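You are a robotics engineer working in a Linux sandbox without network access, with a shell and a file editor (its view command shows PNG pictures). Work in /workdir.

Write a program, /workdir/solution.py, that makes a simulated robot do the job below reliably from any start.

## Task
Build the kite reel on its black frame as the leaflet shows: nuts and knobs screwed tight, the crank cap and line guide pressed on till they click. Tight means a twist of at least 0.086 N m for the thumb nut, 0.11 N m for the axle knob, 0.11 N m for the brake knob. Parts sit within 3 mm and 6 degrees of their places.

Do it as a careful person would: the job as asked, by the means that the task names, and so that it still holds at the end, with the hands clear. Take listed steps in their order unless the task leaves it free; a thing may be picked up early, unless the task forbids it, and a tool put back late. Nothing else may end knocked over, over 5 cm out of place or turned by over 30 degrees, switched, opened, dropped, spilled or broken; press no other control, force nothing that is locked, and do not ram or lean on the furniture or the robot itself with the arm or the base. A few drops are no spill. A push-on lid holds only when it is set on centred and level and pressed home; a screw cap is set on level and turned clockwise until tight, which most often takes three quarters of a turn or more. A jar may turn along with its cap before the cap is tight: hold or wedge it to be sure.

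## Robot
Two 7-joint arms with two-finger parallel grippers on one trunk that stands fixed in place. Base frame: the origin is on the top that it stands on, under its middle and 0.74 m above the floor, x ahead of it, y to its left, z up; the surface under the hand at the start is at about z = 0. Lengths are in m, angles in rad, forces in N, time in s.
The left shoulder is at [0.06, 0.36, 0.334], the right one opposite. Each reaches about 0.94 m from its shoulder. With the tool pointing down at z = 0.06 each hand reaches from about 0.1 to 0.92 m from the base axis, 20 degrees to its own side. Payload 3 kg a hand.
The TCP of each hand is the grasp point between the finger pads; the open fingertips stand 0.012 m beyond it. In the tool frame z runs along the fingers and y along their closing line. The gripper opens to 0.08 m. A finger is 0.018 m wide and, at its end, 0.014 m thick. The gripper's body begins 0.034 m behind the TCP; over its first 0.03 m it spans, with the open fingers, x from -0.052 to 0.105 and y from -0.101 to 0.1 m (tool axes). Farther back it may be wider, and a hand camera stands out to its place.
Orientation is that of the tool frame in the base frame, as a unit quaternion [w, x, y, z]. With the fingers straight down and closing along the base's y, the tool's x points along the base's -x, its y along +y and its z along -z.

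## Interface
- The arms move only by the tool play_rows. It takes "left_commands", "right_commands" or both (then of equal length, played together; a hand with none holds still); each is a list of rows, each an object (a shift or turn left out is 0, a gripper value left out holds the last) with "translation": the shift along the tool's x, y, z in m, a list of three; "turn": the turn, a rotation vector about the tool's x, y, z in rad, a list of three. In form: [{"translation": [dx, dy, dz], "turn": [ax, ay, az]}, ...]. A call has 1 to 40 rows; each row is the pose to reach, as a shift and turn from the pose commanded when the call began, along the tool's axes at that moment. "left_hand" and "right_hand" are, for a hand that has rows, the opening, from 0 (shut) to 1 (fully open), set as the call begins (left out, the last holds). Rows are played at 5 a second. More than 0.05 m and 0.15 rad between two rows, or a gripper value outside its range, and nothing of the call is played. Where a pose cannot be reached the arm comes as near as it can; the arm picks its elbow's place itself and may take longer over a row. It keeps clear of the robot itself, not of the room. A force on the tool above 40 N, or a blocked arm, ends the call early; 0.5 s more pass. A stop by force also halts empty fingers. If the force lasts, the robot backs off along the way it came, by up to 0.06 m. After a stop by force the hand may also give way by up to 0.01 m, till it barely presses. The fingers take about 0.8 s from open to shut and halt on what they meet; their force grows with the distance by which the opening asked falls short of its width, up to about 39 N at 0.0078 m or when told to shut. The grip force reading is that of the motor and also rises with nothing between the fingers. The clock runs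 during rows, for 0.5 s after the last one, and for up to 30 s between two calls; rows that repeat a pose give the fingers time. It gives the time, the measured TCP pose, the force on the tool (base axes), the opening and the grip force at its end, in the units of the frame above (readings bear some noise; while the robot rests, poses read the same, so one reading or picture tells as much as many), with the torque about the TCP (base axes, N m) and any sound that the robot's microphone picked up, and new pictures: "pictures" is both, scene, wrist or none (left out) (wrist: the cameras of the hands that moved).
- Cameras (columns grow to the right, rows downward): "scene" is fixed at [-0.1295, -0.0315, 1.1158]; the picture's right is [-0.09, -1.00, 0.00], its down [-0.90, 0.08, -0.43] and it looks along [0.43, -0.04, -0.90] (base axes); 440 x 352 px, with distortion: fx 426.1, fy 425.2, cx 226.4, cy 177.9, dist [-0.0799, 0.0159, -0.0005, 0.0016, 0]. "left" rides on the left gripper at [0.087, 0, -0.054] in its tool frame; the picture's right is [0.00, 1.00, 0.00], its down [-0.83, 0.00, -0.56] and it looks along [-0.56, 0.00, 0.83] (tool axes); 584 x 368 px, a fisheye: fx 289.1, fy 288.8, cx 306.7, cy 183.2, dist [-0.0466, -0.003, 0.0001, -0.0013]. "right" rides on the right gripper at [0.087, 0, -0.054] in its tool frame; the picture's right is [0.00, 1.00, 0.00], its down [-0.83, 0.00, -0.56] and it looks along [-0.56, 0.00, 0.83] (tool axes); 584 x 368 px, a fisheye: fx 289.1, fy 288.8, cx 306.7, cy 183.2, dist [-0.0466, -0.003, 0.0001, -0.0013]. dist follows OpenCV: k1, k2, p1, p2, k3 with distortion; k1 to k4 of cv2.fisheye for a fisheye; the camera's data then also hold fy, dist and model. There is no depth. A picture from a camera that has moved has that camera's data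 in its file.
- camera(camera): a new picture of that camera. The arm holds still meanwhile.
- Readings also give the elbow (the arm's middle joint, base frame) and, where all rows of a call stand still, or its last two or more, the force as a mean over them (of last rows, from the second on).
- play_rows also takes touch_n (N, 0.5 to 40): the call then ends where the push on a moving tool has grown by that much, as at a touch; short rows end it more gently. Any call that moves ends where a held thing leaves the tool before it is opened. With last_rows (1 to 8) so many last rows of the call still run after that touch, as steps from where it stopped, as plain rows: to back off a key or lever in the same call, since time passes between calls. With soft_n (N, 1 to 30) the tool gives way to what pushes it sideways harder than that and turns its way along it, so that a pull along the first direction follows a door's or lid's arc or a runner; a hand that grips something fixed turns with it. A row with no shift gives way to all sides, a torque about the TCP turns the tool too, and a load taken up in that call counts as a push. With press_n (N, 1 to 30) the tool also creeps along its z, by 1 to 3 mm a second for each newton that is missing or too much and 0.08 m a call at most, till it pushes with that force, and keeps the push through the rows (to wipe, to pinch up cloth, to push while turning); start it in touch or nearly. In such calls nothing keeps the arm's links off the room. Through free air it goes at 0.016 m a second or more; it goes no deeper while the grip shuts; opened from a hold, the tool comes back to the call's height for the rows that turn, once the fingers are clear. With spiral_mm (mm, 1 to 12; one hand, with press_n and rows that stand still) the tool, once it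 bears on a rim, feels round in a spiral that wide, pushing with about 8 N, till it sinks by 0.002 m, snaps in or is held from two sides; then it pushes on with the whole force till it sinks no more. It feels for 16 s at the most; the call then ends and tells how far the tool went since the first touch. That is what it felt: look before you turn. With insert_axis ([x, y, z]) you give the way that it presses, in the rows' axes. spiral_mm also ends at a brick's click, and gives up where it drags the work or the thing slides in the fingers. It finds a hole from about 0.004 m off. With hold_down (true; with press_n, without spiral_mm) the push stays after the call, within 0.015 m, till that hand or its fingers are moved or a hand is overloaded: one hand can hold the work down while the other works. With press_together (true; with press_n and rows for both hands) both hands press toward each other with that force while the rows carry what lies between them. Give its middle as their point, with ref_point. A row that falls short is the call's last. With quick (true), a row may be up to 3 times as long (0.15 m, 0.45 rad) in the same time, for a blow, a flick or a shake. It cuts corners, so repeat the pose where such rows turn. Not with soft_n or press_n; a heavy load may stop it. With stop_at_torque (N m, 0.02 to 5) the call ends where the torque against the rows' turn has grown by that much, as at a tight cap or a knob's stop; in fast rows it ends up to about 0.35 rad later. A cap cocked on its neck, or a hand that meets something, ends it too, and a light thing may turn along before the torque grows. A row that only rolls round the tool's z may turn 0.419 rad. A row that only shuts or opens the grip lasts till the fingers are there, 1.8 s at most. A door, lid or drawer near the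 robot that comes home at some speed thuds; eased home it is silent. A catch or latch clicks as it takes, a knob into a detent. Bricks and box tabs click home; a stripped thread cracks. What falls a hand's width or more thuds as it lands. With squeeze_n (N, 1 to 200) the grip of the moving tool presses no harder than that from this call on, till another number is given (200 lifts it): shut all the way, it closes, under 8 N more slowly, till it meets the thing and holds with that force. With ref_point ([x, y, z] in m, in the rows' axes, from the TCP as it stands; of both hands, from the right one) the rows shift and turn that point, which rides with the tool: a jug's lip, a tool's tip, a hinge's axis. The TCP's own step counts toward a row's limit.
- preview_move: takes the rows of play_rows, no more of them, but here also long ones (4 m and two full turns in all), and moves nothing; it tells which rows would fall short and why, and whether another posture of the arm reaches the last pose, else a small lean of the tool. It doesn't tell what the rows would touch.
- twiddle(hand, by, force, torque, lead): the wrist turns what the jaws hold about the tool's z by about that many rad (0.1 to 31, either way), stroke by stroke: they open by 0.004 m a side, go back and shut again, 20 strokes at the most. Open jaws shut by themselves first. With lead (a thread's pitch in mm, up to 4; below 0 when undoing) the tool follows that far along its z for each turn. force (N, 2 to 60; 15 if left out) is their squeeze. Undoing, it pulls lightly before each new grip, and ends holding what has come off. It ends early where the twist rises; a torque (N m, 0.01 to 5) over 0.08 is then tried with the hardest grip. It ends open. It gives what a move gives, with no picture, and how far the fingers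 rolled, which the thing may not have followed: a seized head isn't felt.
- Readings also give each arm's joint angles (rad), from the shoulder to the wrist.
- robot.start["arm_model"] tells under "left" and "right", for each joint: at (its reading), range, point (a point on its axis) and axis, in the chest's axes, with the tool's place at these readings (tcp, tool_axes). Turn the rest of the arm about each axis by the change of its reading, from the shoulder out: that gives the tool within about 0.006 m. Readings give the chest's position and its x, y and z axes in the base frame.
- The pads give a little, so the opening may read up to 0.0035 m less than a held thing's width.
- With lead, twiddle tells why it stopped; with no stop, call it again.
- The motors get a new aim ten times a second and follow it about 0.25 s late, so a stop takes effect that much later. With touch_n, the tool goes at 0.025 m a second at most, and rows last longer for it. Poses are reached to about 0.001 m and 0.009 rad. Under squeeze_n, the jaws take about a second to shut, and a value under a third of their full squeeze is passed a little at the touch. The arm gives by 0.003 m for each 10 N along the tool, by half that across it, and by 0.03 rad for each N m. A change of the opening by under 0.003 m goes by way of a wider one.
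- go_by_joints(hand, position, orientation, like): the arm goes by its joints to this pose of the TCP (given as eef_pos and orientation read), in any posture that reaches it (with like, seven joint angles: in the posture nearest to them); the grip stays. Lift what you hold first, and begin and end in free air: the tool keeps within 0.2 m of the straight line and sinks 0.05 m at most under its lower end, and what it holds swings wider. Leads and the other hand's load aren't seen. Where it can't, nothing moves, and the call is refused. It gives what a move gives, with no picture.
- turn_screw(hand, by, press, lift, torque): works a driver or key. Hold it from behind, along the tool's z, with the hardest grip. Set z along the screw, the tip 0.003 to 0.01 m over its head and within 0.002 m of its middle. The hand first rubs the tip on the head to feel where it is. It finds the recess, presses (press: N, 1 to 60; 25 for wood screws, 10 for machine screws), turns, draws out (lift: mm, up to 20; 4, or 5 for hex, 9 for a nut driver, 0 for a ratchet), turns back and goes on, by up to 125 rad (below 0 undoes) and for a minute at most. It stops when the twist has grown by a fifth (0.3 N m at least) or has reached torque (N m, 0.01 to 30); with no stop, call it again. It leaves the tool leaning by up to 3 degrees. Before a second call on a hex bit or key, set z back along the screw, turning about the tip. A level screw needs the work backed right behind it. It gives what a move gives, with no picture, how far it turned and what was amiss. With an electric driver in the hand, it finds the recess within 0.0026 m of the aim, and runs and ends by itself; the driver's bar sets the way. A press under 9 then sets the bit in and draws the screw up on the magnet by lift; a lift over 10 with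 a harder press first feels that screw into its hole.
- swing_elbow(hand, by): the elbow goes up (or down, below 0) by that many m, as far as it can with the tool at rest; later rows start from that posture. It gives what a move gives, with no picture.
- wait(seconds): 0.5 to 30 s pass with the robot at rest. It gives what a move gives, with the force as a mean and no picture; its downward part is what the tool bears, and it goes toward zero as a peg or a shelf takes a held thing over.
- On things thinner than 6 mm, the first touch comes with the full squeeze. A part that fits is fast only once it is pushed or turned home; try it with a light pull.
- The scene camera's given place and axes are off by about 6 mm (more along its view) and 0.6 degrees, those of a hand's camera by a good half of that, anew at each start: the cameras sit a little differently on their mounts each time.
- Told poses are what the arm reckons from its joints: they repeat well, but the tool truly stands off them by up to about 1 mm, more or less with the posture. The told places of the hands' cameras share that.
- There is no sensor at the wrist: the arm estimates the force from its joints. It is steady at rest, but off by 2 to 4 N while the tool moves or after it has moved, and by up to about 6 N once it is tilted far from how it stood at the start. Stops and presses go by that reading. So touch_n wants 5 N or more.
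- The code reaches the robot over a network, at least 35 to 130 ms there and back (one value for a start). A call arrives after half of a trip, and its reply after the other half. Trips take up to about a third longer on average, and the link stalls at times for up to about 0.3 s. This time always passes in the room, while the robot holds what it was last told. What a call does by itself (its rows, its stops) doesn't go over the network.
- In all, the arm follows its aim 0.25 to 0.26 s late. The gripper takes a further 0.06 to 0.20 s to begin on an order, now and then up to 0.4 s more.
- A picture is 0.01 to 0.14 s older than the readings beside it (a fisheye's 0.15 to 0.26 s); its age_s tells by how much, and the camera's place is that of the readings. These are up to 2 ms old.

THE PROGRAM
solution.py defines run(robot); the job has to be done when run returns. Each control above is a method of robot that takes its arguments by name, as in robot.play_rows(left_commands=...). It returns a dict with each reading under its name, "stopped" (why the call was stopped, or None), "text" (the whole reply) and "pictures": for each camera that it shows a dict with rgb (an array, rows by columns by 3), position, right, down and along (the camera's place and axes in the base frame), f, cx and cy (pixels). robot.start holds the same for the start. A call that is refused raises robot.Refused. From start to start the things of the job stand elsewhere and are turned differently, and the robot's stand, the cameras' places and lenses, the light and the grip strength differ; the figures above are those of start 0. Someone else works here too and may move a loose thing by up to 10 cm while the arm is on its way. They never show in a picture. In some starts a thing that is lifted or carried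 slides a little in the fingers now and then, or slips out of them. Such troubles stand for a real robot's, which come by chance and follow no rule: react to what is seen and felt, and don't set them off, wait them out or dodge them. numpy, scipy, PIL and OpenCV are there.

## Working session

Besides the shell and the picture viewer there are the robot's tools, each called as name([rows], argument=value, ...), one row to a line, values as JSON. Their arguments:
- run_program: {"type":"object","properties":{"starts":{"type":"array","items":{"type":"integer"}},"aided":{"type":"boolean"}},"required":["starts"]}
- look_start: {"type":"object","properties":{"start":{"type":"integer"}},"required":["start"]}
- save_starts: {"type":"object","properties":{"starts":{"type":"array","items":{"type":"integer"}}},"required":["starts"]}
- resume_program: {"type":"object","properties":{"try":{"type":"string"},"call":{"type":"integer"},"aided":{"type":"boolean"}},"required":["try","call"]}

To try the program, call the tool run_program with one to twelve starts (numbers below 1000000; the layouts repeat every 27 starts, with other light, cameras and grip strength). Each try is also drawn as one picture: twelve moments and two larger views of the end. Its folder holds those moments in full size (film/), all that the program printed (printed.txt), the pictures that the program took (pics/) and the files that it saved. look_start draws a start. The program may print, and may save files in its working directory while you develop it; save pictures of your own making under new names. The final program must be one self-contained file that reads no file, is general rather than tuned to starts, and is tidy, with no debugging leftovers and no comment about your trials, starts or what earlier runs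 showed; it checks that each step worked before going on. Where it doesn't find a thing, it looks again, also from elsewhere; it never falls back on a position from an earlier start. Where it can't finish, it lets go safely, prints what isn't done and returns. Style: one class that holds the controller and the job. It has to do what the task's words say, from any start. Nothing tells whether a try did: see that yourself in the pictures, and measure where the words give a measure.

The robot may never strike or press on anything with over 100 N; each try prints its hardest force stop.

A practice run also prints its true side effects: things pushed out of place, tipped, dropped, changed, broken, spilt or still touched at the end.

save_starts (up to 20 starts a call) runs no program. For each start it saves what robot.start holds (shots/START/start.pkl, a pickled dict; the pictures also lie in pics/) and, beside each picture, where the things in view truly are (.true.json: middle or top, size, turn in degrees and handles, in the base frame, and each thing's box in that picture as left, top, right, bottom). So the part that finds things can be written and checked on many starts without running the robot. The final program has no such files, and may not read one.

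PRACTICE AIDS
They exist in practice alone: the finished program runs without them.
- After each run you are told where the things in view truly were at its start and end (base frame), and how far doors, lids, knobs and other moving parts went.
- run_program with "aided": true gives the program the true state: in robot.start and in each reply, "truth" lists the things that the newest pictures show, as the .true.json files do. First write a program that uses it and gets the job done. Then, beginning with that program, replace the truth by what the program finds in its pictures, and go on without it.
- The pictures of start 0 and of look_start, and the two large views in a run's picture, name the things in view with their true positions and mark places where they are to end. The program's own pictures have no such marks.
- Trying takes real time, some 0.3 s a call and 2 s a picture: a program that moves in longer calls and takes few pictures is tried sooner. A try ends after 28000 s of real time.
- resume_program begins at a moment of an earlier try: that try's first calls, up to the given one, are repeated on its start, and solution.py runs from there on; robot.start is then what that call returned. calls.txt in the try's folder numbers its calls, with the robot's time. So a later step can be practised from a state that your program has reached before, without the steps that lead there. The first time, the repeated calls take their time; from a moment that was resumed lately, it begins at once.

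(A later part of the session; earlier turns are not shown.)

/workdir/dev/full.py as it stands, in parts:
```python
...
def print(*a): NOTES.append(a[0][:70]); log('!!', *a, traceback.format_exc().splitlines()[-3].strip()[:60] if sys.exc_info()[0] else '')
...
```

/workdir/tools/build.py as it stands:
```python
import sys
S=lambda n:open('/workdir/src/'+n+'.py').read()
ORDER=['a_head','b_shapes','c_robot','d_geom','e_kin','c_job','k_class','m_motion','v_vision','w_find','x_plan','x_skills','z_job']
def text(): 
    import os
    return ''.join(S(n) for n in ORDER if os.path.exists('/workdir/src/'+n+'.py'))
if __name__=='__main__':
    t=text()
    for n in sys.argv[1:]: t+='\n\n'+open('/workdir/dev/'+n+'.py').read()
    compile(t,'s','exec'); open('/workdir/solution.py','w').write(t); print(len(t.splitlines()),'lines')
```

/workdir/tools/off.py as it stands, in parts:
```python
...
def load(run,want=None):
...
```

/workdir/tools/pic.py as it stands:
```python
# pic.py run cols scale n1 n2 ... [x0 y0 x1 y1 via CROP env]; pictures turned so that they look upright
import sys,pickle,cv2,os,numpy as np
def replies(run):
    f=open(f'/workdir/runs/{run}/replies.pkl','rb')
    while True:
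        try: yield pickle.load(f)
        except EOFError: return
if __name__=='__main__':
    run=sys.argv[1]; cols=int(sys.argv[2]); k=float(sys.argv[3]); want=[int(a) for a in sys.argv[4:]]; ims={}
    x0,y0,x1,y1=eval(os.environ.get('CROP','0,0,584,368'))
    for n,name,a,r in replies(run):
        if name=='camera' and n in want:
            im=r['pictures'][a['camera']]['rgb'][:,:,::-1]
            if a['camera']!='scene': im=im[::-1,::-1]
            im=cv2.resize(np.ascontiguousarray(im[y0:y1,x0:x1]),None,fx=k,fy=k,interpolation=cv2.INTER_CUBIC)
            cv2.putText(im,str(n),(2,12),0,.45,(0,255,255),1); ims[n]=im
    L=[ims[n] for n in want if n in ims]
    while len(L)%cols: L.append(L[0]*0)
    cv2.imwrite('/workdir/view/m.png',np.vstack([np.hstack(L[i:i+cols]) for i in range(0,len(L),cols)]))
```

```bash
cd /workdir; ls runs/031_start108 | head -30; grep -E "twists|!!|==|fitted" runs/031_start108/log.txt | cut -c1-200 | head -70
```

```text
calls.txt
film
film.png
log.txt
pics
printed.txt
replies.pkl
solution.py
state0.pkl
state1.pkl
state10.pkl
state11.pkl
state12.pkl
state13.pkl
state2.pkl
state3.pkl
state4.pkl
state5.pkl
state6.pkl
state7.pkl
state8.pkl
state9.pkl
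== step 0 spacer #219 t334 r345
  fitted spacer [334.11 -61.1   20.8 ] ([0.335, -0.061, 0.025], [0.02, 0.03], -161.0, 0) #277 t396 r404
== step 1 studded flange #277 t396 r404
  fitted studded flange [334.65 -61.54  29.19] ([0.335, -0.061, 0.052], [0.03, 0.074], -50.0, 0) #329 t455 r463
== step 2 bearing #329 t455 r463
  fitted bearing [335.18 -60.46  45.82] ([0.335, -0.06, 0.05], [0.046, 0.053], 55.0, 0) #392 t523 r532
== step 3 spool #398 t530 r540
  fitted spool [337.92 -60.41  33.03] ([0.337, -0.06, 0.047], [0.034, 0.06], -10.0, 0) #470 t617 r621
== step 4 crank flange #470 t617 r621
  fitted crank flange [336.44 -60.75  59.77] ([0.336, -0.06, 0.083], [0.06, 0.106], -171.0, 0) #534 t692 r698
== step 5 bearing #534 t692 r698
  fitted bearing [335.51 -60.67  69.64] ([0.336, -0.06, 0.073], [0.07, 0.077], 174.0, 0) #592 t760 r761
== step 6 thumb nut #600 t770 r771
  fitted thumb nut [298.08 -48.1   68.8 ] ([0.298, -0.048, 0.077], [0.069, 0.086], 77.0, 0) #660 t835 r831
  twists [0.01, 0.05, -0.02, 0.04, -0.02, 0.02, 0.01, 0.01, 0.06, -0.01, 0.02, 0.04, -0.02, 0.02, 0.04, -0.03, 0.01, -0.01, -0.04, -0.02, 0.01, -0.01, 0.01, 0.09, 0.02, 0.13, -0.07, 0.0, 0.14, 0.05, 0
  fitted thumb nut [298.15 -45.7   64.49] ([0.299, -0.045, 0.072], [0.064, 0.081], 43.0, 0) #778 t1038 r1214
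== step 7 thumb nut #778 t1038 r1214
  fitted thumb nut [ 339.82 -100.12   69.28] ([0.34, -0.1, 0.077], [0.069, 0.086], -76.0, 0) #840 t1105 r1274
  twists [-0.01, 0.03, 0.03, 0.01, 0.01, 0.03, 0.06, -0.06, 0.0, -0.02, 0.08, -0.05, 0.02, 0.03, 0.01, 0.01, 0.0, 0.04, -0.05, -0.02, 0.01, -0.03, -0.01, 0.02, 0.0, 0.07, 0.14, 0.15, 0.12, 0.11, 0.06]
  fitted thumb nut [337.46 -99.19  64.25] ([0.338, -0.099, 0.072], [0.064, 0.081], -104.0, 0) #949 t1295 r1567
== step 8 thumb nut #949 t1295 r1567
  fitted thumb nut [369.01 -37.97  68.76] ([0.368, -0.038, 0.077], [0.069, 0.086], 26.0, 0) #1015 t1372 r1631
  twists [-0.05, -0.15, 0.06, -0.03, -0.04, 0.02, -0.02, 0.12, -0.01, -0.1, 0.04, 0.02, -0.08, -0.1, 0.01, 0.04, -0.15, -0.03, -0.11, 0.06, -0.04, 0.08, 0.1, -0.11, -0.05, 0.04, -0.02, 0.02, -0.06, -0
  fitted thumb nut [369.94 -40.66  63.73] ([0.369, -0.04, 0.072], [0.064, 0.081], -13.0, 0) #1135 t1579 r1918
== step 9 axle knob #1135 t1579 r1918
  fitted axle knob [336.28 -60.76  84.08] ([0.335, -0.06, 0.094], [0.084, 0.104], -91.0, 0) #1192 t1640 r1965
  twists [0.15, -0.02, 0.05, 0.12, -0.3, -0.04, -0.03, 0.02, 0.02, 0.02, 0.24, 0.3, 0.29, 0.21, 0.47, 0.18] #1247 t1759 r2193
  fitted axle knob [335.77 -61.03  77.71] ([0.335, -0.061, 0.088], [0.078, 0.098], -92.0, 0) #1257 t1767 r2201
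== step 10 crank grip #1257 t1767 r2201
  fitted crank grip [337.14  -3.34  63.87] ([0.337, -0.003, 0.081], [0.064, 0.098], 175.0, 0) #1323 t1853 r2293
== step 11 crank cap #1323 t1853 r2293
  fitted crank cap [338.24  -3.31  98.6 ] ([0.337, -0.003, 0.105], [0.099, 0.111], 59.0, 0) #1385 t1930 r2368
  fitted crank grip [337.51  -3.82  63.78] ([0.338, -0.003, 0.081], [0.064, 0.098], 174.0, 0) #1406 t1960 r2388
== step 12 brake knob #1429 t1990 r2444
  fitted brake knob [ 335.32 -146.78   71.15] ([0.335, -0.147, 0.083], [0.072, 0.094], -17.0, 0) #1498 t2068 r2519
  twists [0.14, 0.05, 0.11, 0.18, -0.01, 0.0, -0.13, -0.1, -0.21, 0.15, 0.08, 0.18, 0.11, 0.17, 0.25, 0.1] #1558 t2190 r2743
  fitted brake knob [ 336.07 -146.55   65.15] ([0.335, -0.146, 0.077], [0.066, 0.088], -17.0, 0) #1568 t2199 r2751
== step 13 line guide #1568 t2199 r2751
  fitted line guide [335.38  31.79  22.43] ([0.335, 0.031, 0.04], [0.021, 0.06], 90.0, 0) #1629 t2272 r2822
!! The reel is built. 
```

```bash
cd /workdir; cat runs/031_start108/printed.txt | tail -20 | cut -c1-600; echo ------; grep -vE "    fit |in hand" runs/031_start126/log.txt | cut -c1-420 | head -70
```

```text
ended at step 13 #1638 t2289 r2835 ['The reel is built.']
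------
   #3 go_by_joints {'hand': 'left'} [646.5 134.2 357.2] F [-4.4, -1.7, 1.4] T [0.03, -0.29, 0.0] w 0.08 stopped (left hand): the force on the tool passed its limit at 40 N (the readings are from after the stop); the commanded pose is now the measured one
   #4 go_by_joints {'hand': 'left'} [646.6 157.8 359.3] F [-4.1, 1.2, 1.6] T [-0.18, -0.17, 0.03] w 0.08 stopped (left hand): the force on the tool passed its limit at 40 N (the readings are from after the stop); the commanded pose is now the measured one
   #5 go_by_joints {'hand': 'left'} [647.7 198.9 363.7] F [-1.5, 0.4, -1.5] T [-0.06, -0.03, 0.06] w 0.08 stopped (left hand): the force on the tool passed its limit at 40 N (the readings are from after the stop); the commanded pose is now the measured one
!! Trying again: the left arm finds no way to its rest. File "solution.py", line 626, in park
   #6 go_by_joints {'hand': 'left'} [647.4 228.5 366.4] F [-0.9, -0.1, 0.5] T [-0.09, 0.06, 0.13] w 0.08 stopped (left hand): the force on the tool passed its limit at 40 N (the readings are from after the stop); the commanded pose is now the measured one
calibrated right [ 1.79 -0.12  9.81  4.58  2.85 -0.12] [234.07 -10.45   0.    -0.82   0.     0.  ] ([0.235, -0.057, 0.048], -90.0) #78 t119 r150
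calibrated left [ 0.11 -0.3  -4.95 -4.84  3.52  1.41] [234.62  -9.62   0.    -3.24   0.     0.  ] ([0.235, -0.057, 0.048], -90.0) #115 t183 r223
ready ['stand', 'leaflet'] [('spacer', 64, 244, np.float64(0.9)), ('spool', 221, 430, np.float64(1.1)), ('spacer', 129, -68, np.float64(1.2)), ('thumb nut', 69, -93, np.float64(1.2)), ('thumb nut', 52, -243, np.float64(0.7)), ('line guide', 31, 155, np.float64(0.7)), ('crank cap', 139, 33, np.float64(1.0)), ('crank grip', 173, -14, np.float64(0.9)), ('bearing', 172, -87, np.float64(1.1)), ('brake knob', 335, -147, np
 pick crank cap [139.08  32.97   0.     0.  ] right yaw -180 lean 0.0 open 0.03 #115 t183 r240
   #141 play_rows {'touch_n': 10} [139.3  31.6  14.1] F [1.8, 2.0, 1.4] T [-0.04, 0.31, 0.23] w 0.0296 
  held [139.61  31.69   0.     0.  ] ([0.141, 0.032, 0.006], -57.0) offset [ 0.23  0.   14.42] seen 0.0 w 0.0148 #144 t250 r282
 put aside #144 t250 r282
   #151 play_rows {'touch_n': 6} [180.2 161.1  14.1] F [-0.7, 0.4, 0.8] T [0.19, 0.15, -0.03] w 0.0148 stopped in row 8 (right hand): TOUCH
 pick bearing [173.25 -89.28   0.     0.  ] left yaw -150 lean 0.0 open 0.029 #155 t267 r306
   #177 play_rows {'touch_n': 10} [173.3 -87.8  14.6] F [-0.4, -0.8, 0.9] T [-0.09, -0.03, 0.05] w 0.0288 
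  held [173.83 -87.51   0.     0.  ] ([0.174, -0.088, 0.004], 98.0) offset [ 0.52  0.   14.85] seen 0.0 w 0.0204 #180 t309 r337
 put aside #180 t309 r337
   #186 play_rows {'touch_n': 6} [340.4 119.7  14. ] F [0.5, -0.7, 0.9] T [-0.06, 0.09, 0.11] w 0.0204 stopped in row 8 (left hand): TOUCH
 pick axle knob [103.96  -2.24   0.     0.  ] left yaw 135 lean 0.42 open 0.044 #190 t324 r382
!! Trying again: the axle knob does not look as it should. File "solution.py", line 1308, in find_again
!! Trying again: no camera gets near the axle knob. File "solution.py", line 1277, in examine
!! Trying again: no camera gets near the axle knob. File "solution.py", line 1277, in examine
!! Trying again: no camera gets near the axle knob. File "solution.py", line 1277, in examine
!! Trying again: no camera gets near the axle knob. File "solution.py", line 1277, in examine
!! Trying again: no camera gets near the axle knob. File "solution.py", line 1277, in examine
!! Trying again: no camera gets near the axle knob. File "solution.py", line 1277, in examine
!! Giving up: dev limit. Not done: spacer, studded flange, bearing, spool, crank flange, bearing, thumb nut, thumb nut, thumb nut, axle knob, crank grip, crank cap, brake knob, line guide. if self.setbacks > MAX_SETBACKS: self.setbacks = -9; raise L
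```

View /workdir/runs/031_start126/film.png

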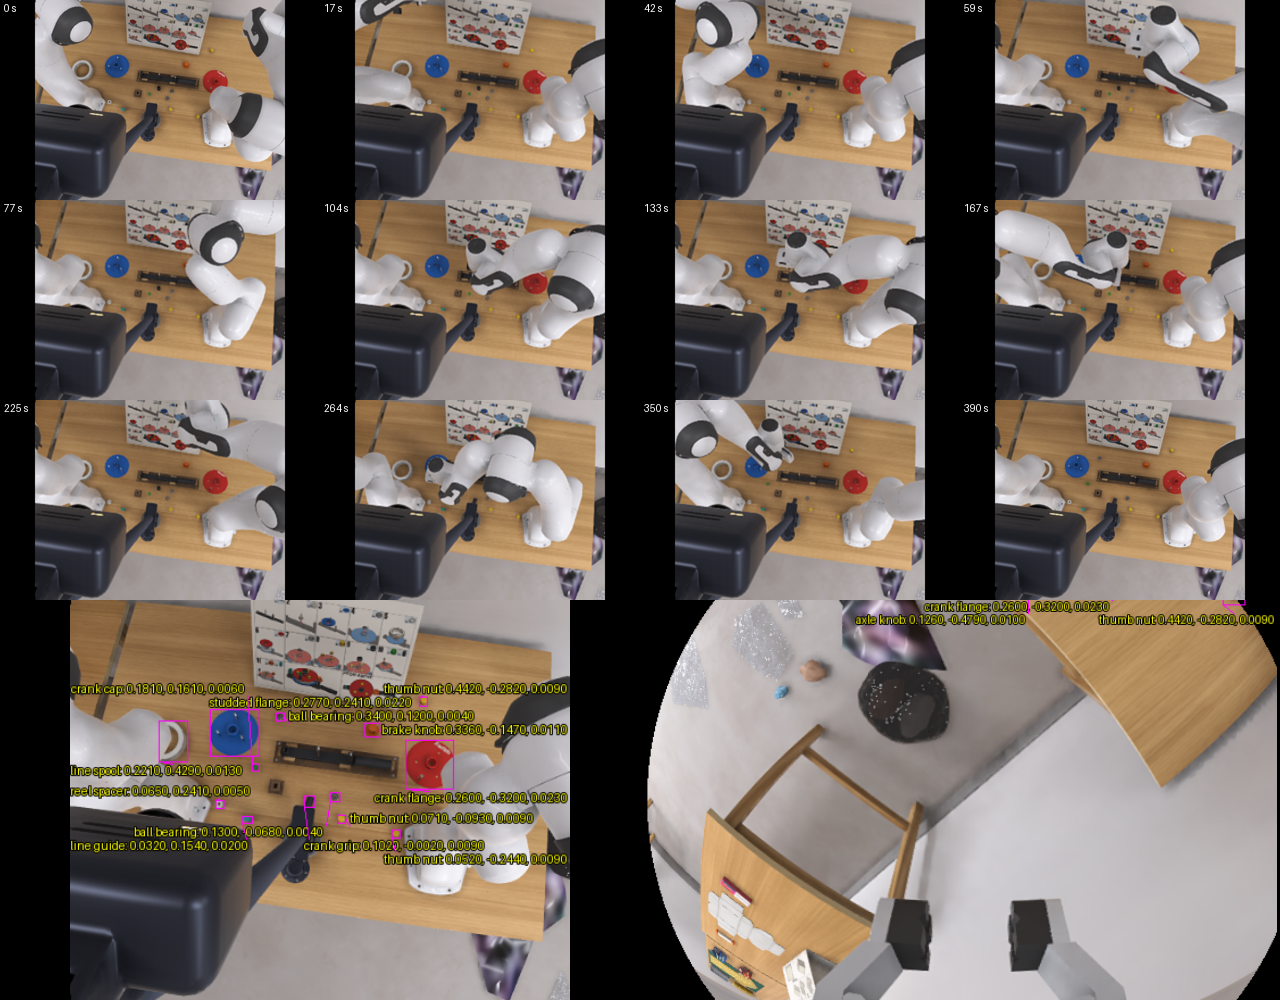

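```bash
cd /workdir; cat tools/off.py | head -60; sed -n 1,12p runs/031_start126/calls.txt | cut -c1-260; python3 - <<'E'
import pickle
R=pickle.load(open('runs/031_start126/replies.pkl','rb'))
print(type(R),len(R)); 
r=R[0]; print(type(r), r if not isinstance(r,(dict,tuple)) else (r.keys() if isinstance(r,dict) else [type(x) for x in r]))
E
cat dev/proxy.py
```

```text
# offline: rebuild views from a run's replies with the current sources
import sys,pickle,cv2,numpy as np
sys.path.insert(0,'/workdir/tools')
import build
from pic import replies
np.set_printoptions(precision=2,suppress=True,linewidth=170)
exec(compile(build.text(),'sol','exec'))
def load(run,want=None):
    b=None; V={}
    for n,name,a,r in replies(run):
        if r=='refused': continue
        if name=='start':
            st=r if 'arm_model' in r else dict(r,arm_model=pickle.load(open('/workdir/shots/0/start.pkl','rb'))['arm_model'])
            b=ReelBuilder(SimpleNamespace(start=st))
        if 'left_eef_pos' in r: b.reading=r
        if name=='camera' and a['camera']!='scene' and (want is None or want(n)):
            V[n]=b.make_view(a['camera'],r['pictures'][a['camera']]); V[n].truth=r.get('truth'); V[n].n=n
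    return b,V
def draw(b,v,solids,pose,cover=(),k=3,size=None,past_load=True,dots=True):
    P,T=b.outline(v,solids,pose,cover,past_load); uv=b.project(v,pose[:3]+P@pose_axes(pose).T)
    im=cv2.resize(np.clip(v.image,0,255).astype(np.uint8)[:,:,::-1],None,fx=k,fy=k,interpolation=cv2.INTER_CUBIC)
    q=((uv+.5)*k-.5).round().astype(int)
    if dots:
        for x,y in q: im[y:y+1+(k>3),x:x+1+(k>3)]=(0,255,0)
    if size:
        c=(q.min(0)+q.max(0))/2 if len(q) else np.array([292,184])*k
        im=cv2.getRectSubPix(im,size,tuple(map(float,np.round(c))))
    return im[::-1,::-1].copy()
def sheet(L,cols,f='/workdir/view/m.png'):
    L=list(L)
    while len(L)%cols: L.append(L[0]*0)
    cv2.imwrite(f,np.vstack([np.hstack(L[i:i+cols]) for i in range(0,len(L),cols)]))
1 1.0 s play_rows
2 3.9 s go_by_joints
3 5.4 s go_by_joints
4 6.5 s go_by_joints
5 7.7 s go_by_joints
6 8.8 s go_by_joints
7 10.6 s go_by_joints
8 12.7 s go_by_joints
9 14.3 s go_by_joints
10 15.3 s wait
11 15.4 s camera
12 17.5 s go_by_joints
<class 'tuple'> 4
<class 'int'> 0
import pickle, sys, os
np.set_printoptions(precision=2, suppress=True, linewidth=170)
LOG = open('log.txt', 'w')
def log(*a):
    LOG.write(' '.join(map(str, a)) + '\n'); LOG.flush()
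class Proxy:
    def __init__(s, robot, first=0):
        s._r = robot; s.start = robot.start; s.Refused = robot.Refused; s.n = first; s.f = open('replies.pkl', 'wb'); s.truth = {}
        pickle.dump((first, 'start', {}, robot.start), s.f)
    def __getattr__(s, name):
        def go(**k):
            try:
                r = getattr(s._r, name)(**k)
            except s.Refused as e:
                log('   REFUSED', name, str(e)[:300]); pickle.dump((s.n, name, k, 'refused'), s.f); raise
            s.n += 1
            pickle.dump((s.n, name, k, r), s.f); s.f.flush()
            h = k.get('hand') or k.get('camera') or ('left' if 'left_commands' in k else 'right')
            extra = [l for l in r['text'].splitlines() if not l.startswith(('left_', 'right_', 'chest', 'time', 'truth', 'Picture', 'picture', 'stops so far', 'head pan')) and 'joints allow' not in l]
            if name != 'wait' and name != 'camera' and (r.get('stopped') or name == 'twiddle' or extra or 'press_n' in k or 'touch_n' in k):
                log(f'   #{s.n}', name, {a: b for a, b in k.items() if 'commands' not in a and a not in ('position', 'like', 'orientation')}, np.array(r[h + '_eef_pos']) * 1000, 'F', r[h + '_ft_force'], 'T', r[h + '_ft_torque'], 'w', r[h + '_grip_width'], ' | '.join(extra).replace("; the commanded pose now lies on the row's line, as far along as the tool got", '').replace('the force on the tool changed by as much as was asked', 'TOUCH')[:420])
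            return r
        return go
```

```bash
cd /workdir/tools; cat pic.py; cat > t1.py <<'E'
from pic import replies
import numpy as np
np.set_printoptions(precision=3,suppress=True,linewidth=170)
last=None
for n,name,a,r in replies('031_start126'):
    if r=='refused': print(n,'refused');continue
    if n<10: print(n,name,a.get('hand'),a.get('position') and np.round(a['position'],3),r['left_eef_pos'],r['left_joint angles'],r['right_eef_pos'])
    for t in r.get('truth') or []:
        if t['name'] in('crank grip',) or (n==0 and 'leaf' in t['name']):
            k=(t['centre'],t['tilt'])
            if k!=last: print('  ',n,name,t)
            last=k
E
python3 t1.py | cut -c1-400
```

```text
# pic.py run cols scale n1 n2 ... [x0 y0 x1 y1 via CROP env]; pictures turned so that they look upright
import sys,pickle,cv2,os,numpy as np
def replies(run):
    f=open(f'/workdir/runs/{run}/replies.pkl','rb')
    while True:
        try: yield pickle.load(f)
        except EOFError: return
if __name__=='__main__':
    run=sys.argv[1]; cols=int(sys.argv[2]); k=float(sys.argv[3]); want=[int(a) for a in sys.argv[4:]]; ims={}
    x0,y0,x1,y1=eval(os.environ.get('CROP','0,0,584,368'))
    for n,name,a,r in replies(run):
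        if name=='camera' and n in want:
            im=r['pictures'][a['camera']]['rgb'][:,:,::-1]
            if a['camera']!='scene': im=im[::-1,::-1]
            im=cv2.resize(np.ascontiguousarray(im[y0:y1,x0:x1]),None,fx=k,fy=k,interpolation=cv2.INTER_CUBIC)
            cv2.putText(im,str(n),(2,12),0,.45,(0,255,255),1); ims[n]=im
    L=[ims[n] for n in want if n in ims]
    while len(L)%cols: L.append(L[0]*0)
    cv2.imwrite('/workdir/view/m.png',np.vstack([np.hstack(L[i:i+cols]) for i in range(0,len(L),cols)]))
0 start None None [0.5866, -0.0327, 0.3387] [0.574, 0.332, 0.079, 1.604, -0.028, 1.206, 0.658] [0.3894, -0.449, 0.274]
   0 start {'name': 'crank grip', 'centre': [0.176, -0.015, 0.017], 'size': [0.02, 0.02, 0.034], 'yaw': 126.0, 'tilt': 0, 'foot_top_z': [0.0, 0.034]}
   0 start {'name': 'leaflet', 'centre': [0.511, -0.006, 0.133], 'size': [0.42, 0.193, 0.265], 'yaw': -92.0, 'tilt': 0, 'foot_top_z': [0.0, 0.265]}
1 play_rows None None [0.5866, -0.0327, 0.3386] [0.574, 0.333, 0.079, 1.604, -0.028, 1.206, 0.658] [0.3889, -0.4487, 0.3296]
   1 play_rows {'name': 'crank grip', 'centre': [0.176, -0.015, 0.017], 'size': [0.02, 0.02, 0.034], 'yaw': 126.0, 'tilt': 0, 'foot_top_z': [0.0, 0.034]}
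2 go_by_joints right [ 0.27  -0.773  0.407] [0.5866, -0.0327, 0.3386] [0.574, 0.333, 0.079, 1.606, -0.028, 1.206, 0.658] [0.2712, -0.7734, 0.4071]
3 go_by_joints left [0.61  0.487 0.388] [0.6465, 0.1342, 0.3572] [0.314, 0.23, 0.059, 1.703, -0.017, 1.21, 0.501] [0.2702, -0.7745, 0.4068]
4 go_by_joints left [0.572 0.556 0.393] [0.6466, 0.1578, 0.3593] [0.293, 0.201, 0.045, 1.738, -0.021, 1.197, 0.463] [0.2718, -0.7728, 0.4075]
5 go_by_joints left [0.565 0.564 0.393] [0.6477, 0.1989, 0.3637] [0.258, 0.154, 0.019, 1.796, -0.035, 1.173, 0.419] [0.2717, -0.7733, 0.4075]
6 go_by_joints left [0.552 0.578 0.393] [0.6474, 0.2285, 0.3664] [0.23, 0.126, -0.002, 1.826, -0.035, 1.166, 0.393] [0.2714, -0.7729, 0.4075]
7 go_by_joints left [0.543 0.588 0.394] [0.5417, 0.5893, 0.3942] [-0.41, -0.087, -0.03, 2.012, -0.014, 1.204, 0.042] [0.2717, -0.7727, 0.4073]
8 go_by_joints left [0.27  0.773 0.407] [0.2702, 0.7733, 0.4079] [-1.103, -0.3, 0.003, 2.197, 0.002, 1.243, -0.305] [0.2718, -0.7726, 0.4074]
9 go_by_joints left [0.36 0.58 0.33] [0.3597, 0.5796, 0.3303] [-0.644, -0.546, 0.012, 2.611, 0.003, 1.077, -0.637] [0.2708, -0.7731, 0.4069]
   130 play_rows {'name': 'crank grip', 'centre': [0.102, -0.002, 0.009], 'size': [0.02, 0.02, 0.034], 'yaw': 76.0, 'tilt': 90, 'foot_top_z': [-0.004, 0.022]}
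```

```bash
cd /workdir/tools; ls ../shots/18/pics; python3 - <<'E'
import cv2,numpy as np
from pic import replies
for n,name,a,r in replies('031_start126'):
    if n==0:
        P=r['pictures']; a=cv2.resize(P['scene']['rgb'],None,fx=368/352*1.0,fy=368/352*1.0)
        im=np.hstack([a[:368],P['left']['rgb'][::-1,::-1],P['right']['rgb'][::-1,::-1]]); cv2.imwrite('../view/m.png',im[:,:,::-1]); break
E
cat ../shots/18/pics/000_scene.true.json | python3 -c "
import json,sys
d=json.load(sys.stdin); d=d if isinstance(d,list) else d.get('things',d)
for t in d: print({k:t[k] for k in t if k in('name','centre','size','yaw')})" | cut -c1-160
```

```text
000_left.json
000_left.png
000_left.true.json
000_right.json
000_right.png
000_right.true.json
000_scene.json
000_scene.png
000_scene.true.json
{'name': 'reel spacer', 'centre': [0.065, 0.241, 0.005], 'size': [0.022, 0.022, 0.01], 'yaw': -22.0}
{'name': 'studded flange', 'centre': [0.277, 0.241, 0.022], 'size': [0.14, 0.14, 0.044], 'yaw': -95.0}
{'name': 'line spool', 'centre': [0.221, 0.429, 0.013], 'size': [0.116, 0.114, 0.026], 'yaw': 46.0}
{'name': 'crank flange', 'centre': [0.26, -0.32, 0.023], 'size': [0.14, 0.14, 0.046], 'yaw': -120.0}
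{'name': 'ball bearing', 'centre': [0.13, -0.068, 0.004], 'size': [0.022, 0.022, 0.007], 'yaw': 62.0}
{'name': 'ball bearing', 'centre': [0.174, -0.088, 0.004], 'size': [0.022, 0.022, 0.007], 'yaw': 98.0}
{'name': 'crank grip', 'centre': [0.176, -0.015, 0.017], 'size': [0.02, 0.02, 0.034], 'yaw': 126.0}
{'name': 'thumb nut', 'centre': [0.442, -0.282, 0.009], 'size': [0.019, 0.019, 0.017], 'yaw': -95.0}
{'name': 'thumb nut', 'centre': [0.071, -0.093, 0.009], 'size': [0.019, 0.019, 0.017], 'yaw': -163.0}
{'name': 'thumb nut', 'centre': [0.052, -0.244, 0.009], 'size': [0.019, 0.019, 0.017], 'yaw': -18.0}
{'name': 'brake knob', 'centre': [0.336, -0.147, 0.011], 'size': [0.04, 0.04, 0.022], 'yaw': 38.0}
{'name': 'crank cap', 'centre': [0.141, 0.032, 0.006], 'size': [0.016, 0.016, 0.012], 'yaw': -57.0}
{'name': 'line guide', 'centre': [0.032, 0.154, 0.02], 'size': [0.012, 0.022, 0.04], 'yaw': -5.0}
{'name': 'leaflet', 'centre': [0.511, -0.006, 0.133], 'size': [0.42, 0.193, 0.265], 'yaw': -92.0}
{'name': 'reel frame', 'centre': [0.235, -0.057, 0.048], 'size': [0.306, 0.028, 0.084], 'yaw': -90.0}
```

View /workdir/view/m.png

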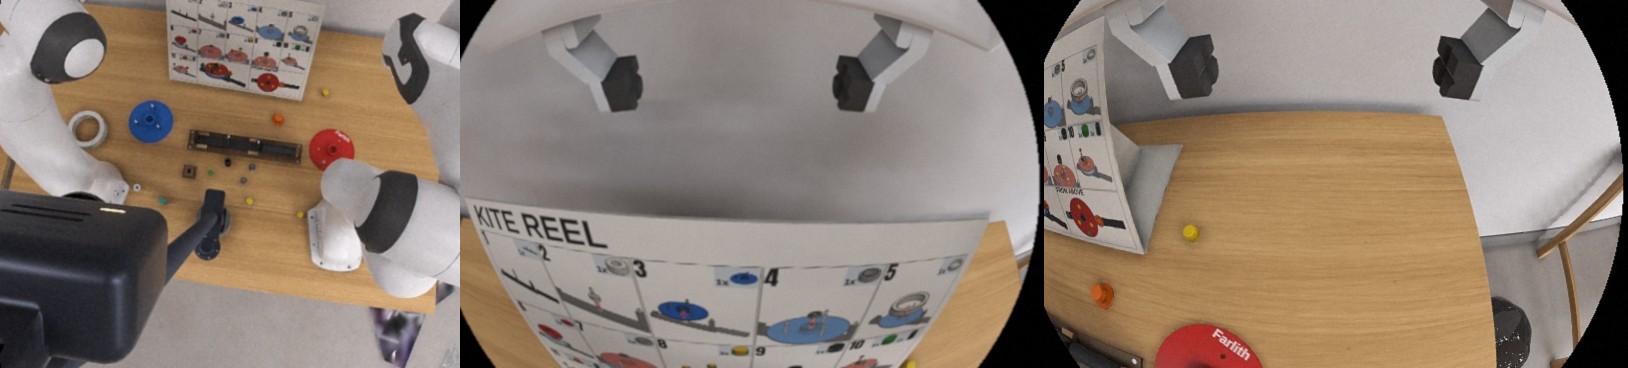

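```bash
cd /workdir; cat src/b_shapes* src/d_geom*
```

```text
# Shapes are lists of upright solids (x, y, a, b, bottom, top), given in mm: a box with half
# sides a and b, or a cylinder of radius a where b is 0. A negative a marks an opening or a
# ring on a top face.
STUD_RADIUS, CRANK_RADIUS = 0.0402, 0.0575
STUD_ANGLES = np.radians([60.0, 180.0, 300.0])
STUDS = [(1000 * STUD_RADIUS * np.cos(a), 1000 * STUD_RADIUS * np.sin(a)) for a in STUD_ANGLES]
SHAPES = {name: np.array(solids) / 1000 for name, solids in {
    "jig": [(0, -47.2, 31.7, 171.8, 0, 6.1), (0, 110.8, 11.8, 2.8, 6.1, 18.3)]
    + [(x, y, 3.5, 0, 6.1, 6.9) for x in (-24, 24) for y in (-210.1, 116.1)]
    + [(x, y, 4.4, 15, 6.1, 18.3) for x in (-20.1, 20.1) for y in (-75, 80.1)],
    "bar": [(0, -47, 14, 153, 6, 20), (0, -148, 12, 52, 6, 31)],
    "axle": [(0, 0, 4, 0, 20, 78.4), (0, 0, 3, 0, 78.4, 88.9)],
    "brake post": [(0, -86.1, 8, 0, 20, 65.2), (0, -86.1, 3, 0, 65.2, 76.3)],
    "socket": [(0, 92.1, 9.5, 7.7, 20, 31.3), (0, 92.1, -6.2, -4.2, 31.4, 31.4)],
    "stand": [(0, 0, 19, 19, 0, 18)],
    "leaflet": [(2 + z * 0.45, 0, 4, 212, 0, z + 8) for z in range(0, 270, 10)],
    "unseen": [(650, 100, 290, 600, 0, 270)],
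    "spacer": [(0, 0, 10.9, 0, 0.5, 9.7), (0, 0, -4.4, 0, 9.8, 9.8)],
    "bearing": [(0, 0, 10.9, 0, 0, 6.5)] + [(0, 0, -r, 0, 7.7, 7.7) for r in (8.5, 6.7, 4.2)],
    "studded flange": [(0, 0, 69.7, 0, 0, 4.2), (0, 0, 16.9, 0, 4.2, 21.9), (0, 0, -11.4, 0, 22, 22)]
    + [(x, y, 2.5, 0, 4.2, 43.2) for x, y in STUDS],
    "spool": [(0, 0, 58.1, 0, 1.4, 26.2), (0, 0, -43.8, 0, 26.3, 26.3)],
    "crank flange": [(0, 0, 69.7, 0, 0, 3.9), (0, 0, 16.8, 0, 3.9, 15.7), (0, 0, -11.3, 0, 15.8, 15.8),
                     (1000 * CRANK_RADIUS, 0, 3.4, 0, 3.9, 46.2)]
    + [(x, y, -3, 0, 4, 4) for x, y in STUDS],
    "thumb nut": [(0, 0, 9.6, 0, 0.8, 10.8), (0, 0, 9, 0, 10.8, 15.9)],
    "axle knob": [(0, 0, 15, 0, 0.6, 12.3), (0, 0, 14.5, 0, 12.3, 19.2)],
    "crank grip": [(0, 0, 9.9, 0, 0.8, 33.6), (0, 0, -4.4, 0, 33.7, 33.7)],
    "crank cap": [(0, 0, 7.8, 0, 0.5, 11.1)],
    "brake knob": [(0, 0, 20, 0, 1.2, 2.6), (0, 0, 12, 0, 2.6, 12.4), (0, 0, 11.5, 0, 12.4, 21.1)],
    "line guide": [(0, 0, 5.5, 4, 1.1, 10.6), (0, 0, 10.5, 5.4, 10.6, 39.1)],
}.items()}


def rot(axis, angle):
    """Rotation matrices about the x (0), y (1) or z (2) axis."""
    angle = np.asarray(angle, float)
    i, j = (axis + 1) % 3, (axis + 2) % 3
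    matrix = np.zeros(angle.shape + (3, 3))
    matrix[..., axis, axis] = 1
    matrix[..., i, i] = matrix[..., j, j] = np.cos(angle)
    matrix[..., j, i], matrix[..., i, j] = np.sin(angle), -np.sin(angle)
    return matrix


def wrap(angle, period=2 * np.pi):
    return (angle + period / 2) % period - period / 2


def heading(yaw):
    return np.array([np.cos(yaw), np.sin(yaw), 0.0])


def tool_axes(yaw, lean=0.0):
    """The tool pointing down with its camera looking along yaw; lean swings the tips that way."""
    return rot(2, yaw) @ rot(1, -lean) @ np.diag([-1.0, 1.0, -1.0])


def tool_yaw(axes):
    return np.arctan2(-axes[0, 1], axes[1, 1])


def make_pose(position, yaw=0.0):
    """A pose is (x, y, z, yaw, tilt about x, tilt about y)."""
    return np.r_[position, yaw, 0.0, 0.0]


def pose_axes(pose):
    return rot(2, pose[..., 3]) @ rot(0, pose[..., 4]) @ rot(1, pose[..., 5])


def toppled(pose):
    return pose_axes(pose)[2, 2] < 0.7


def part_depth(kind, axes):
    """How far below the middle of its foot a part with these axes reaches."""
    _, _, a, b, bottom, top = grown(SHAPES[kind], 0.0).T
    side = np.where(b > 0, a * abs(axes[2, 0]) + b * abs(axes[2, 1]), a * np.hypot(*axes[2, :2]))
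    return max(0.0, (side - np.minimum(bottom * axes[2, 2], top * axes[2, 2])).max())


def resting_pose(kind, middle, angles):
    """The pose of a part that rests at these angles with its middle over this spot."""
    axes = pose_axes(np.r_[middle, angles])
    return np.r_[middle[:2] - axes[:2, 2] * HEIGHT[kind] / 2, middle[2] + part_depth(kind, axes), angles]


def middle_of(part):
    return part.pose[:3] + pose_axes(part.pose)[:, 2] * HEIGHT[part.kind] / 2


def floor_of(part):
    return part.pose[2] - part_depth(part.kind, pose_axes(part.pose))


def fallen(part):
    """Whether a loose part does not stand upright on the table."""
    return toppled(part.pose) or floor_of(part) > 0.01


def pose_grid(pose, shift, step, turn=0.0, turn_step=1.0):
    """Poses on a grid round this one, which is the middle entry."""
    shifts = np.arange(-round(shift / step), round(shift / step) + 1) * step
    turns = np.arange(-round(turn / turn_step), round(turn / turn_step) + 1) * turn_step
    grid = np.meshgrid(shifts, shifts, 0.0, turns, 0.0, 0.0, indexing="ij")
    return pose + np.stack(grid, -1).reshape(-1, 6)


def grown(solids, margin):
    solids = solids[solids[:, 2] > 0]
    return solids + margin * np.c_[np.zeros((len(solids), 2)), np.ones(len(solids)),
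                                   solids[:, 3] > 0, -np.ones(len(solids)), np.ones(len(solids))]


def moved(solids, x=0.0, y=0.0, z=0.0):
    return solids + [x, y, 0, 0, z, z]


def hand_solids(opening):
    """The gripper as boxes in the tool's frame: fingertips, finger roots, body, fitting, camera."""
    gap = opening / 2
    fingers = [(0, side * (gap + middle), width, thickness, back, front) for side in (-1, 1)
               for middle, width, thickness, back, front in
               ((0.007, 0.009, 0.007, -0.012, 0.012), (0.014, 0.0105, 0.012, -0.034, -0.012))]
    return np.array(fingers + [(0, 0, 0.024, 0.1, -0.1, -0.034), (0, 0, 0.033, 0.103, -0.1, -0.05),
                               (-0.04, 0, 0.012, 0.018, -0.085, -0.046),
                               (0.087, 0, 0.018, 0.014, -0.075, -0.036)])


def hand_depth(axes):
    """How far below the TCP the gripper's lowest corner lies."""
    x, _, a, _, _, front = hand_solids(0.0).T
    return (a * abs(axes[2, 0]) - x * axes[2, 0] - front * axes[2, 2]).max()


def edges_of(solids, eye):
    """Points and tangents along the rings, and along the solids' outlines as seen from the eye."""
    points, tangents = [], []

    def line(start, end):
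        start, end = np.array(start), np.array(end)
        count = int(np.clip(np.linalg.norm(end - start) / 0.00151, 2, 30))
        points.append(start + (np.arange(count)[:, None] + 0.5) / count * (end - start))
        tangents.append(np.tile((end - start) / np.linalg.norm(end - start), (count, 1)))

    def arc(x, y, z, radius, first, last):
        count = 2 + int(np.clip(radius / 0.0012, 2, 20) * (last - first))
        angles = first + (np.arange(count) + 0.5) / count * (last - first)
        points.append(np.c_[x + radius * np.cos(angles), y + radius * np.sin(angles), 0 * angles + z])
        tangents.append(np.c_[-np.sin(angles), np.cos(angles), 0 * angles])

    for x, y, a, b, bottom, top in solids:
        ends = (bottom, eye[2] < bottom), (top, eye[2] > top)
        if b:
            corners = [(x - a, y - b), (x + a, y - b), (x + a, y + b), (x - a, y + b)]
            facing = [eye[0] < x - a, eye[1] < y - b, eye[0] > x + a, eye[1] > y + b]
            for k, corner in enumerate(corners):
                for z in (z for z, in_view in ends if in_view != facing[k]):
                    line((*corners[k - 1], z), (*corner, z))
                if a > 0 and facing[k] != facing[(k + 1) % 4]:
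                    line((*corner, bottom), (*corner, top))
        elif a < 0:
            arc(x, y, top, -a, 0.0, 2 * np.pi)
        else:
            towards = np.arctan2(eye[1] - y, eye[0] - x)
            half = np.arccos(min(1.0, a / (np.hypot(eye[0] - x, eye[1] - y) + 1e-9)))
            near, far = (towards - half, towards + half), (towards + half, towards - half + 2 * np.pi)
            for z, in_view in ends:
                arc(x, y, z, a, *(far if in_view else near))
            for angle in (towards - half, towards + half):
                flank = x + a * np.cos(angle), y + a * np.sin(angle)
                line((*flank, bottom), (*flank, top))
    return np.vstack(points), np.vstack(tangents)


def hidden(points, eye, solids):
    """Which points have one of the solids between them and the eye."""
    x, y, a, b, bottom, top = grown(solids, -0.0002).T
    start = points[..., None, :] - np.c_[x, y, (bottom + top) / 2]
    way = (eye - points)[..., None, :] + 1e-12
    half = np.c_[a, np.where(b > 0, b, a), (top - bottom) / 2]
    first, second = (-half - start) / way, (half - start) / way
    enter, leave = np.minimum(first, second).max(-1), np.maximum(first, second).min(-1)
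    length = (way[..., :2] ** 2).sum(-1)
    nearest = -(start[..., :2] * way[..., :2]).sum(-1) / length
    miss = ((start[..., :2] + nearest[..., None] * way[..., :2]) ** 2).sum(-1)
    chord = np.sqrt(np.maximum(a * a - miss, 0) / length)
    enter = np.where(b > 0, enter, np.maximum(enter, nearest - chord))
    leave = np.where(b > 0, leave, np.minimum(leave, nearest + chord))
    return (np.maximum(enter, 0) < np.minimum(leave, 1)).any(-1)



def name_colours(image):
    """Each pixel's colour, as an index into PALETTE, and its lightness beside the table's wood."""
    logs = np.log(image + 6)
    tones = np.dstack([logs[..., 0] - logs[..., 1], logs[..., 2] - logs[..., 1], logs[..., 1]])
    woody = (np.abs(tones - WOOD_TONE) < [0.2, 0.25, 1.0]).all(-1)
    tones -= np.median(tones[woody], axis=0) if woody.sum() > 500 else WOOD_TONE
    colours = (tones[..., :2] @ PALETTE.T - (PALETTE ** 2).sum(1) / 2).argmax(-1)
    colours[(colours == WOOD) & (tones[..., 1] > 0.08) & (tones[..., 2] < -0.4)] = BROWN
    return colours, tones[..., 2]


def blobs_in(mask, least):
    """The mask's blobs that are at least so many pixels thick, each with a roomy box round it."""
    solid = ndimage.binary_opening(ndimage.binary_fill_holes(mask), np.ones((least, least)))
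    labels = ndimage.label(solid)[0]
    for label, box in enumerate(ndimage.find_objects(labels), 1):
        pads = [6 + (span.stop - span.start) // 3 for span in box]
        box = tuple(slice(max(0, span.start - pad), span.stop + pad) for span, pad in zip(box, pads))
        yield box, labels[box] == label


def thing(kind, pose, state, **more):
    return SimpleNamespace(kind=kind, pose=pose, state=state, **more)


def distance(first, second):
    """The distance between two places or poses as seen from above."""
    return np.linalg.norm(first[:2] - second[:2])
```

```bash
cd /workdir/tools; cat > t1.py <<'E'
import cv2,numpy as np,pickle
L=[]
for s in range(27):
    st=pickle.load(open(f'../shots/{s}/start.pkl','rb'))
    im=cv2.resize(st['pictures']['scene']['rgb'][:,:,::-1],(264,211),interpolation=cv2.INTER_AREA)
    cv2.putText(im,str(s),(4,205),0,.6,(0,255,255),2); L.append(im)
    print(s,np.round(st['left_eef_pos'],2),np.round(st['right_eef_pos'],2),end=' | ' if s%3<2 else '\n')
L+= [L[0]*0]*3
cv2.imwrite('../view/m.png',np.vstack([np.hstack(L[i:i+6]) for i in range(0,30,6)]))
E
python3 t1.py
```

```text
0 [ 0.55 -0.05  0.33] [ 0.45 -0.47  0.28] | 1 [ 0.64 -0.    0.29] [ 0.49 -0.42  0.28] | 2 [ 0.48 -0.03  0.33] [ 0.36 -0.48  0.35]
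3 [0.59 0.19 0.35] [ 0.62 -0.27  0.29] | 4 [ 0.56 -0.07  0.35] [ 0.38 -0.44  0.31] | 5 [0.34 0.49 0.33] [0.55 0.08 0.33]
6 [0.61 0.08 0.31] [ 0.48 -0.31  0.35] | 7 [0.68 0.05 0.29] [ 0.45 -0.47  0.32] | 8 [0.53 0.41 0.28] [ 0.59 -0.12  0.34]
9 [0.55 0.38 0.25] [ 0.65 -0.26  0.34] | 10 [0.58 0.03 0.3 ] [ 0.45 -0.5   0.32] | 11 [ 0.55 -0.1   0.35] [ 0.45 -0.5   0.33]
12 [0.59 0.24 0.27] [ 0.56 -0.23  0.3 ] | 13 [ 0.55 -0.1   0.31] [ 0.37 -0.55  0.27] | 14 [0.49 0.38 0.26] [0.48 0.01 0.28]
15 [0.61 0.17 0.29] [ 0.56 -0.32  0.32] | 16 [0.45 0.44 0.32] [ 0.52 -0.01  0.35] | 17 [0.55 0.12 0.26] [ 0.53 -0.36  0.31]
18 [ 0.48 -0.03  0.25] [ 0.45 -0.38  0.28] | 19 [0.57 0.23 0.26] [ 0.52 -0.32  0.3 ] | 20 [ 0.48 -0.02  0.34] [ 0.46 -0.49  0.35]
21 [0.53 0.18 0.35] [ 0.53 -0.17  0.34] | 22 [0.53 0.42 0.3 ] [ 0.57 -0.05  0.35] | 23 [0.38 0.57 0.35] [0.52 0.09 0.32]
24 [0.5  0.15 0.36] [ 0.47 -0.32  0.36] | 25 [ 0.53 -0.02  0.31] [ 0.5  -0.48  0.25] | 26 [0.19 0.76 0.25] [0.52 0.06 0.29]
```

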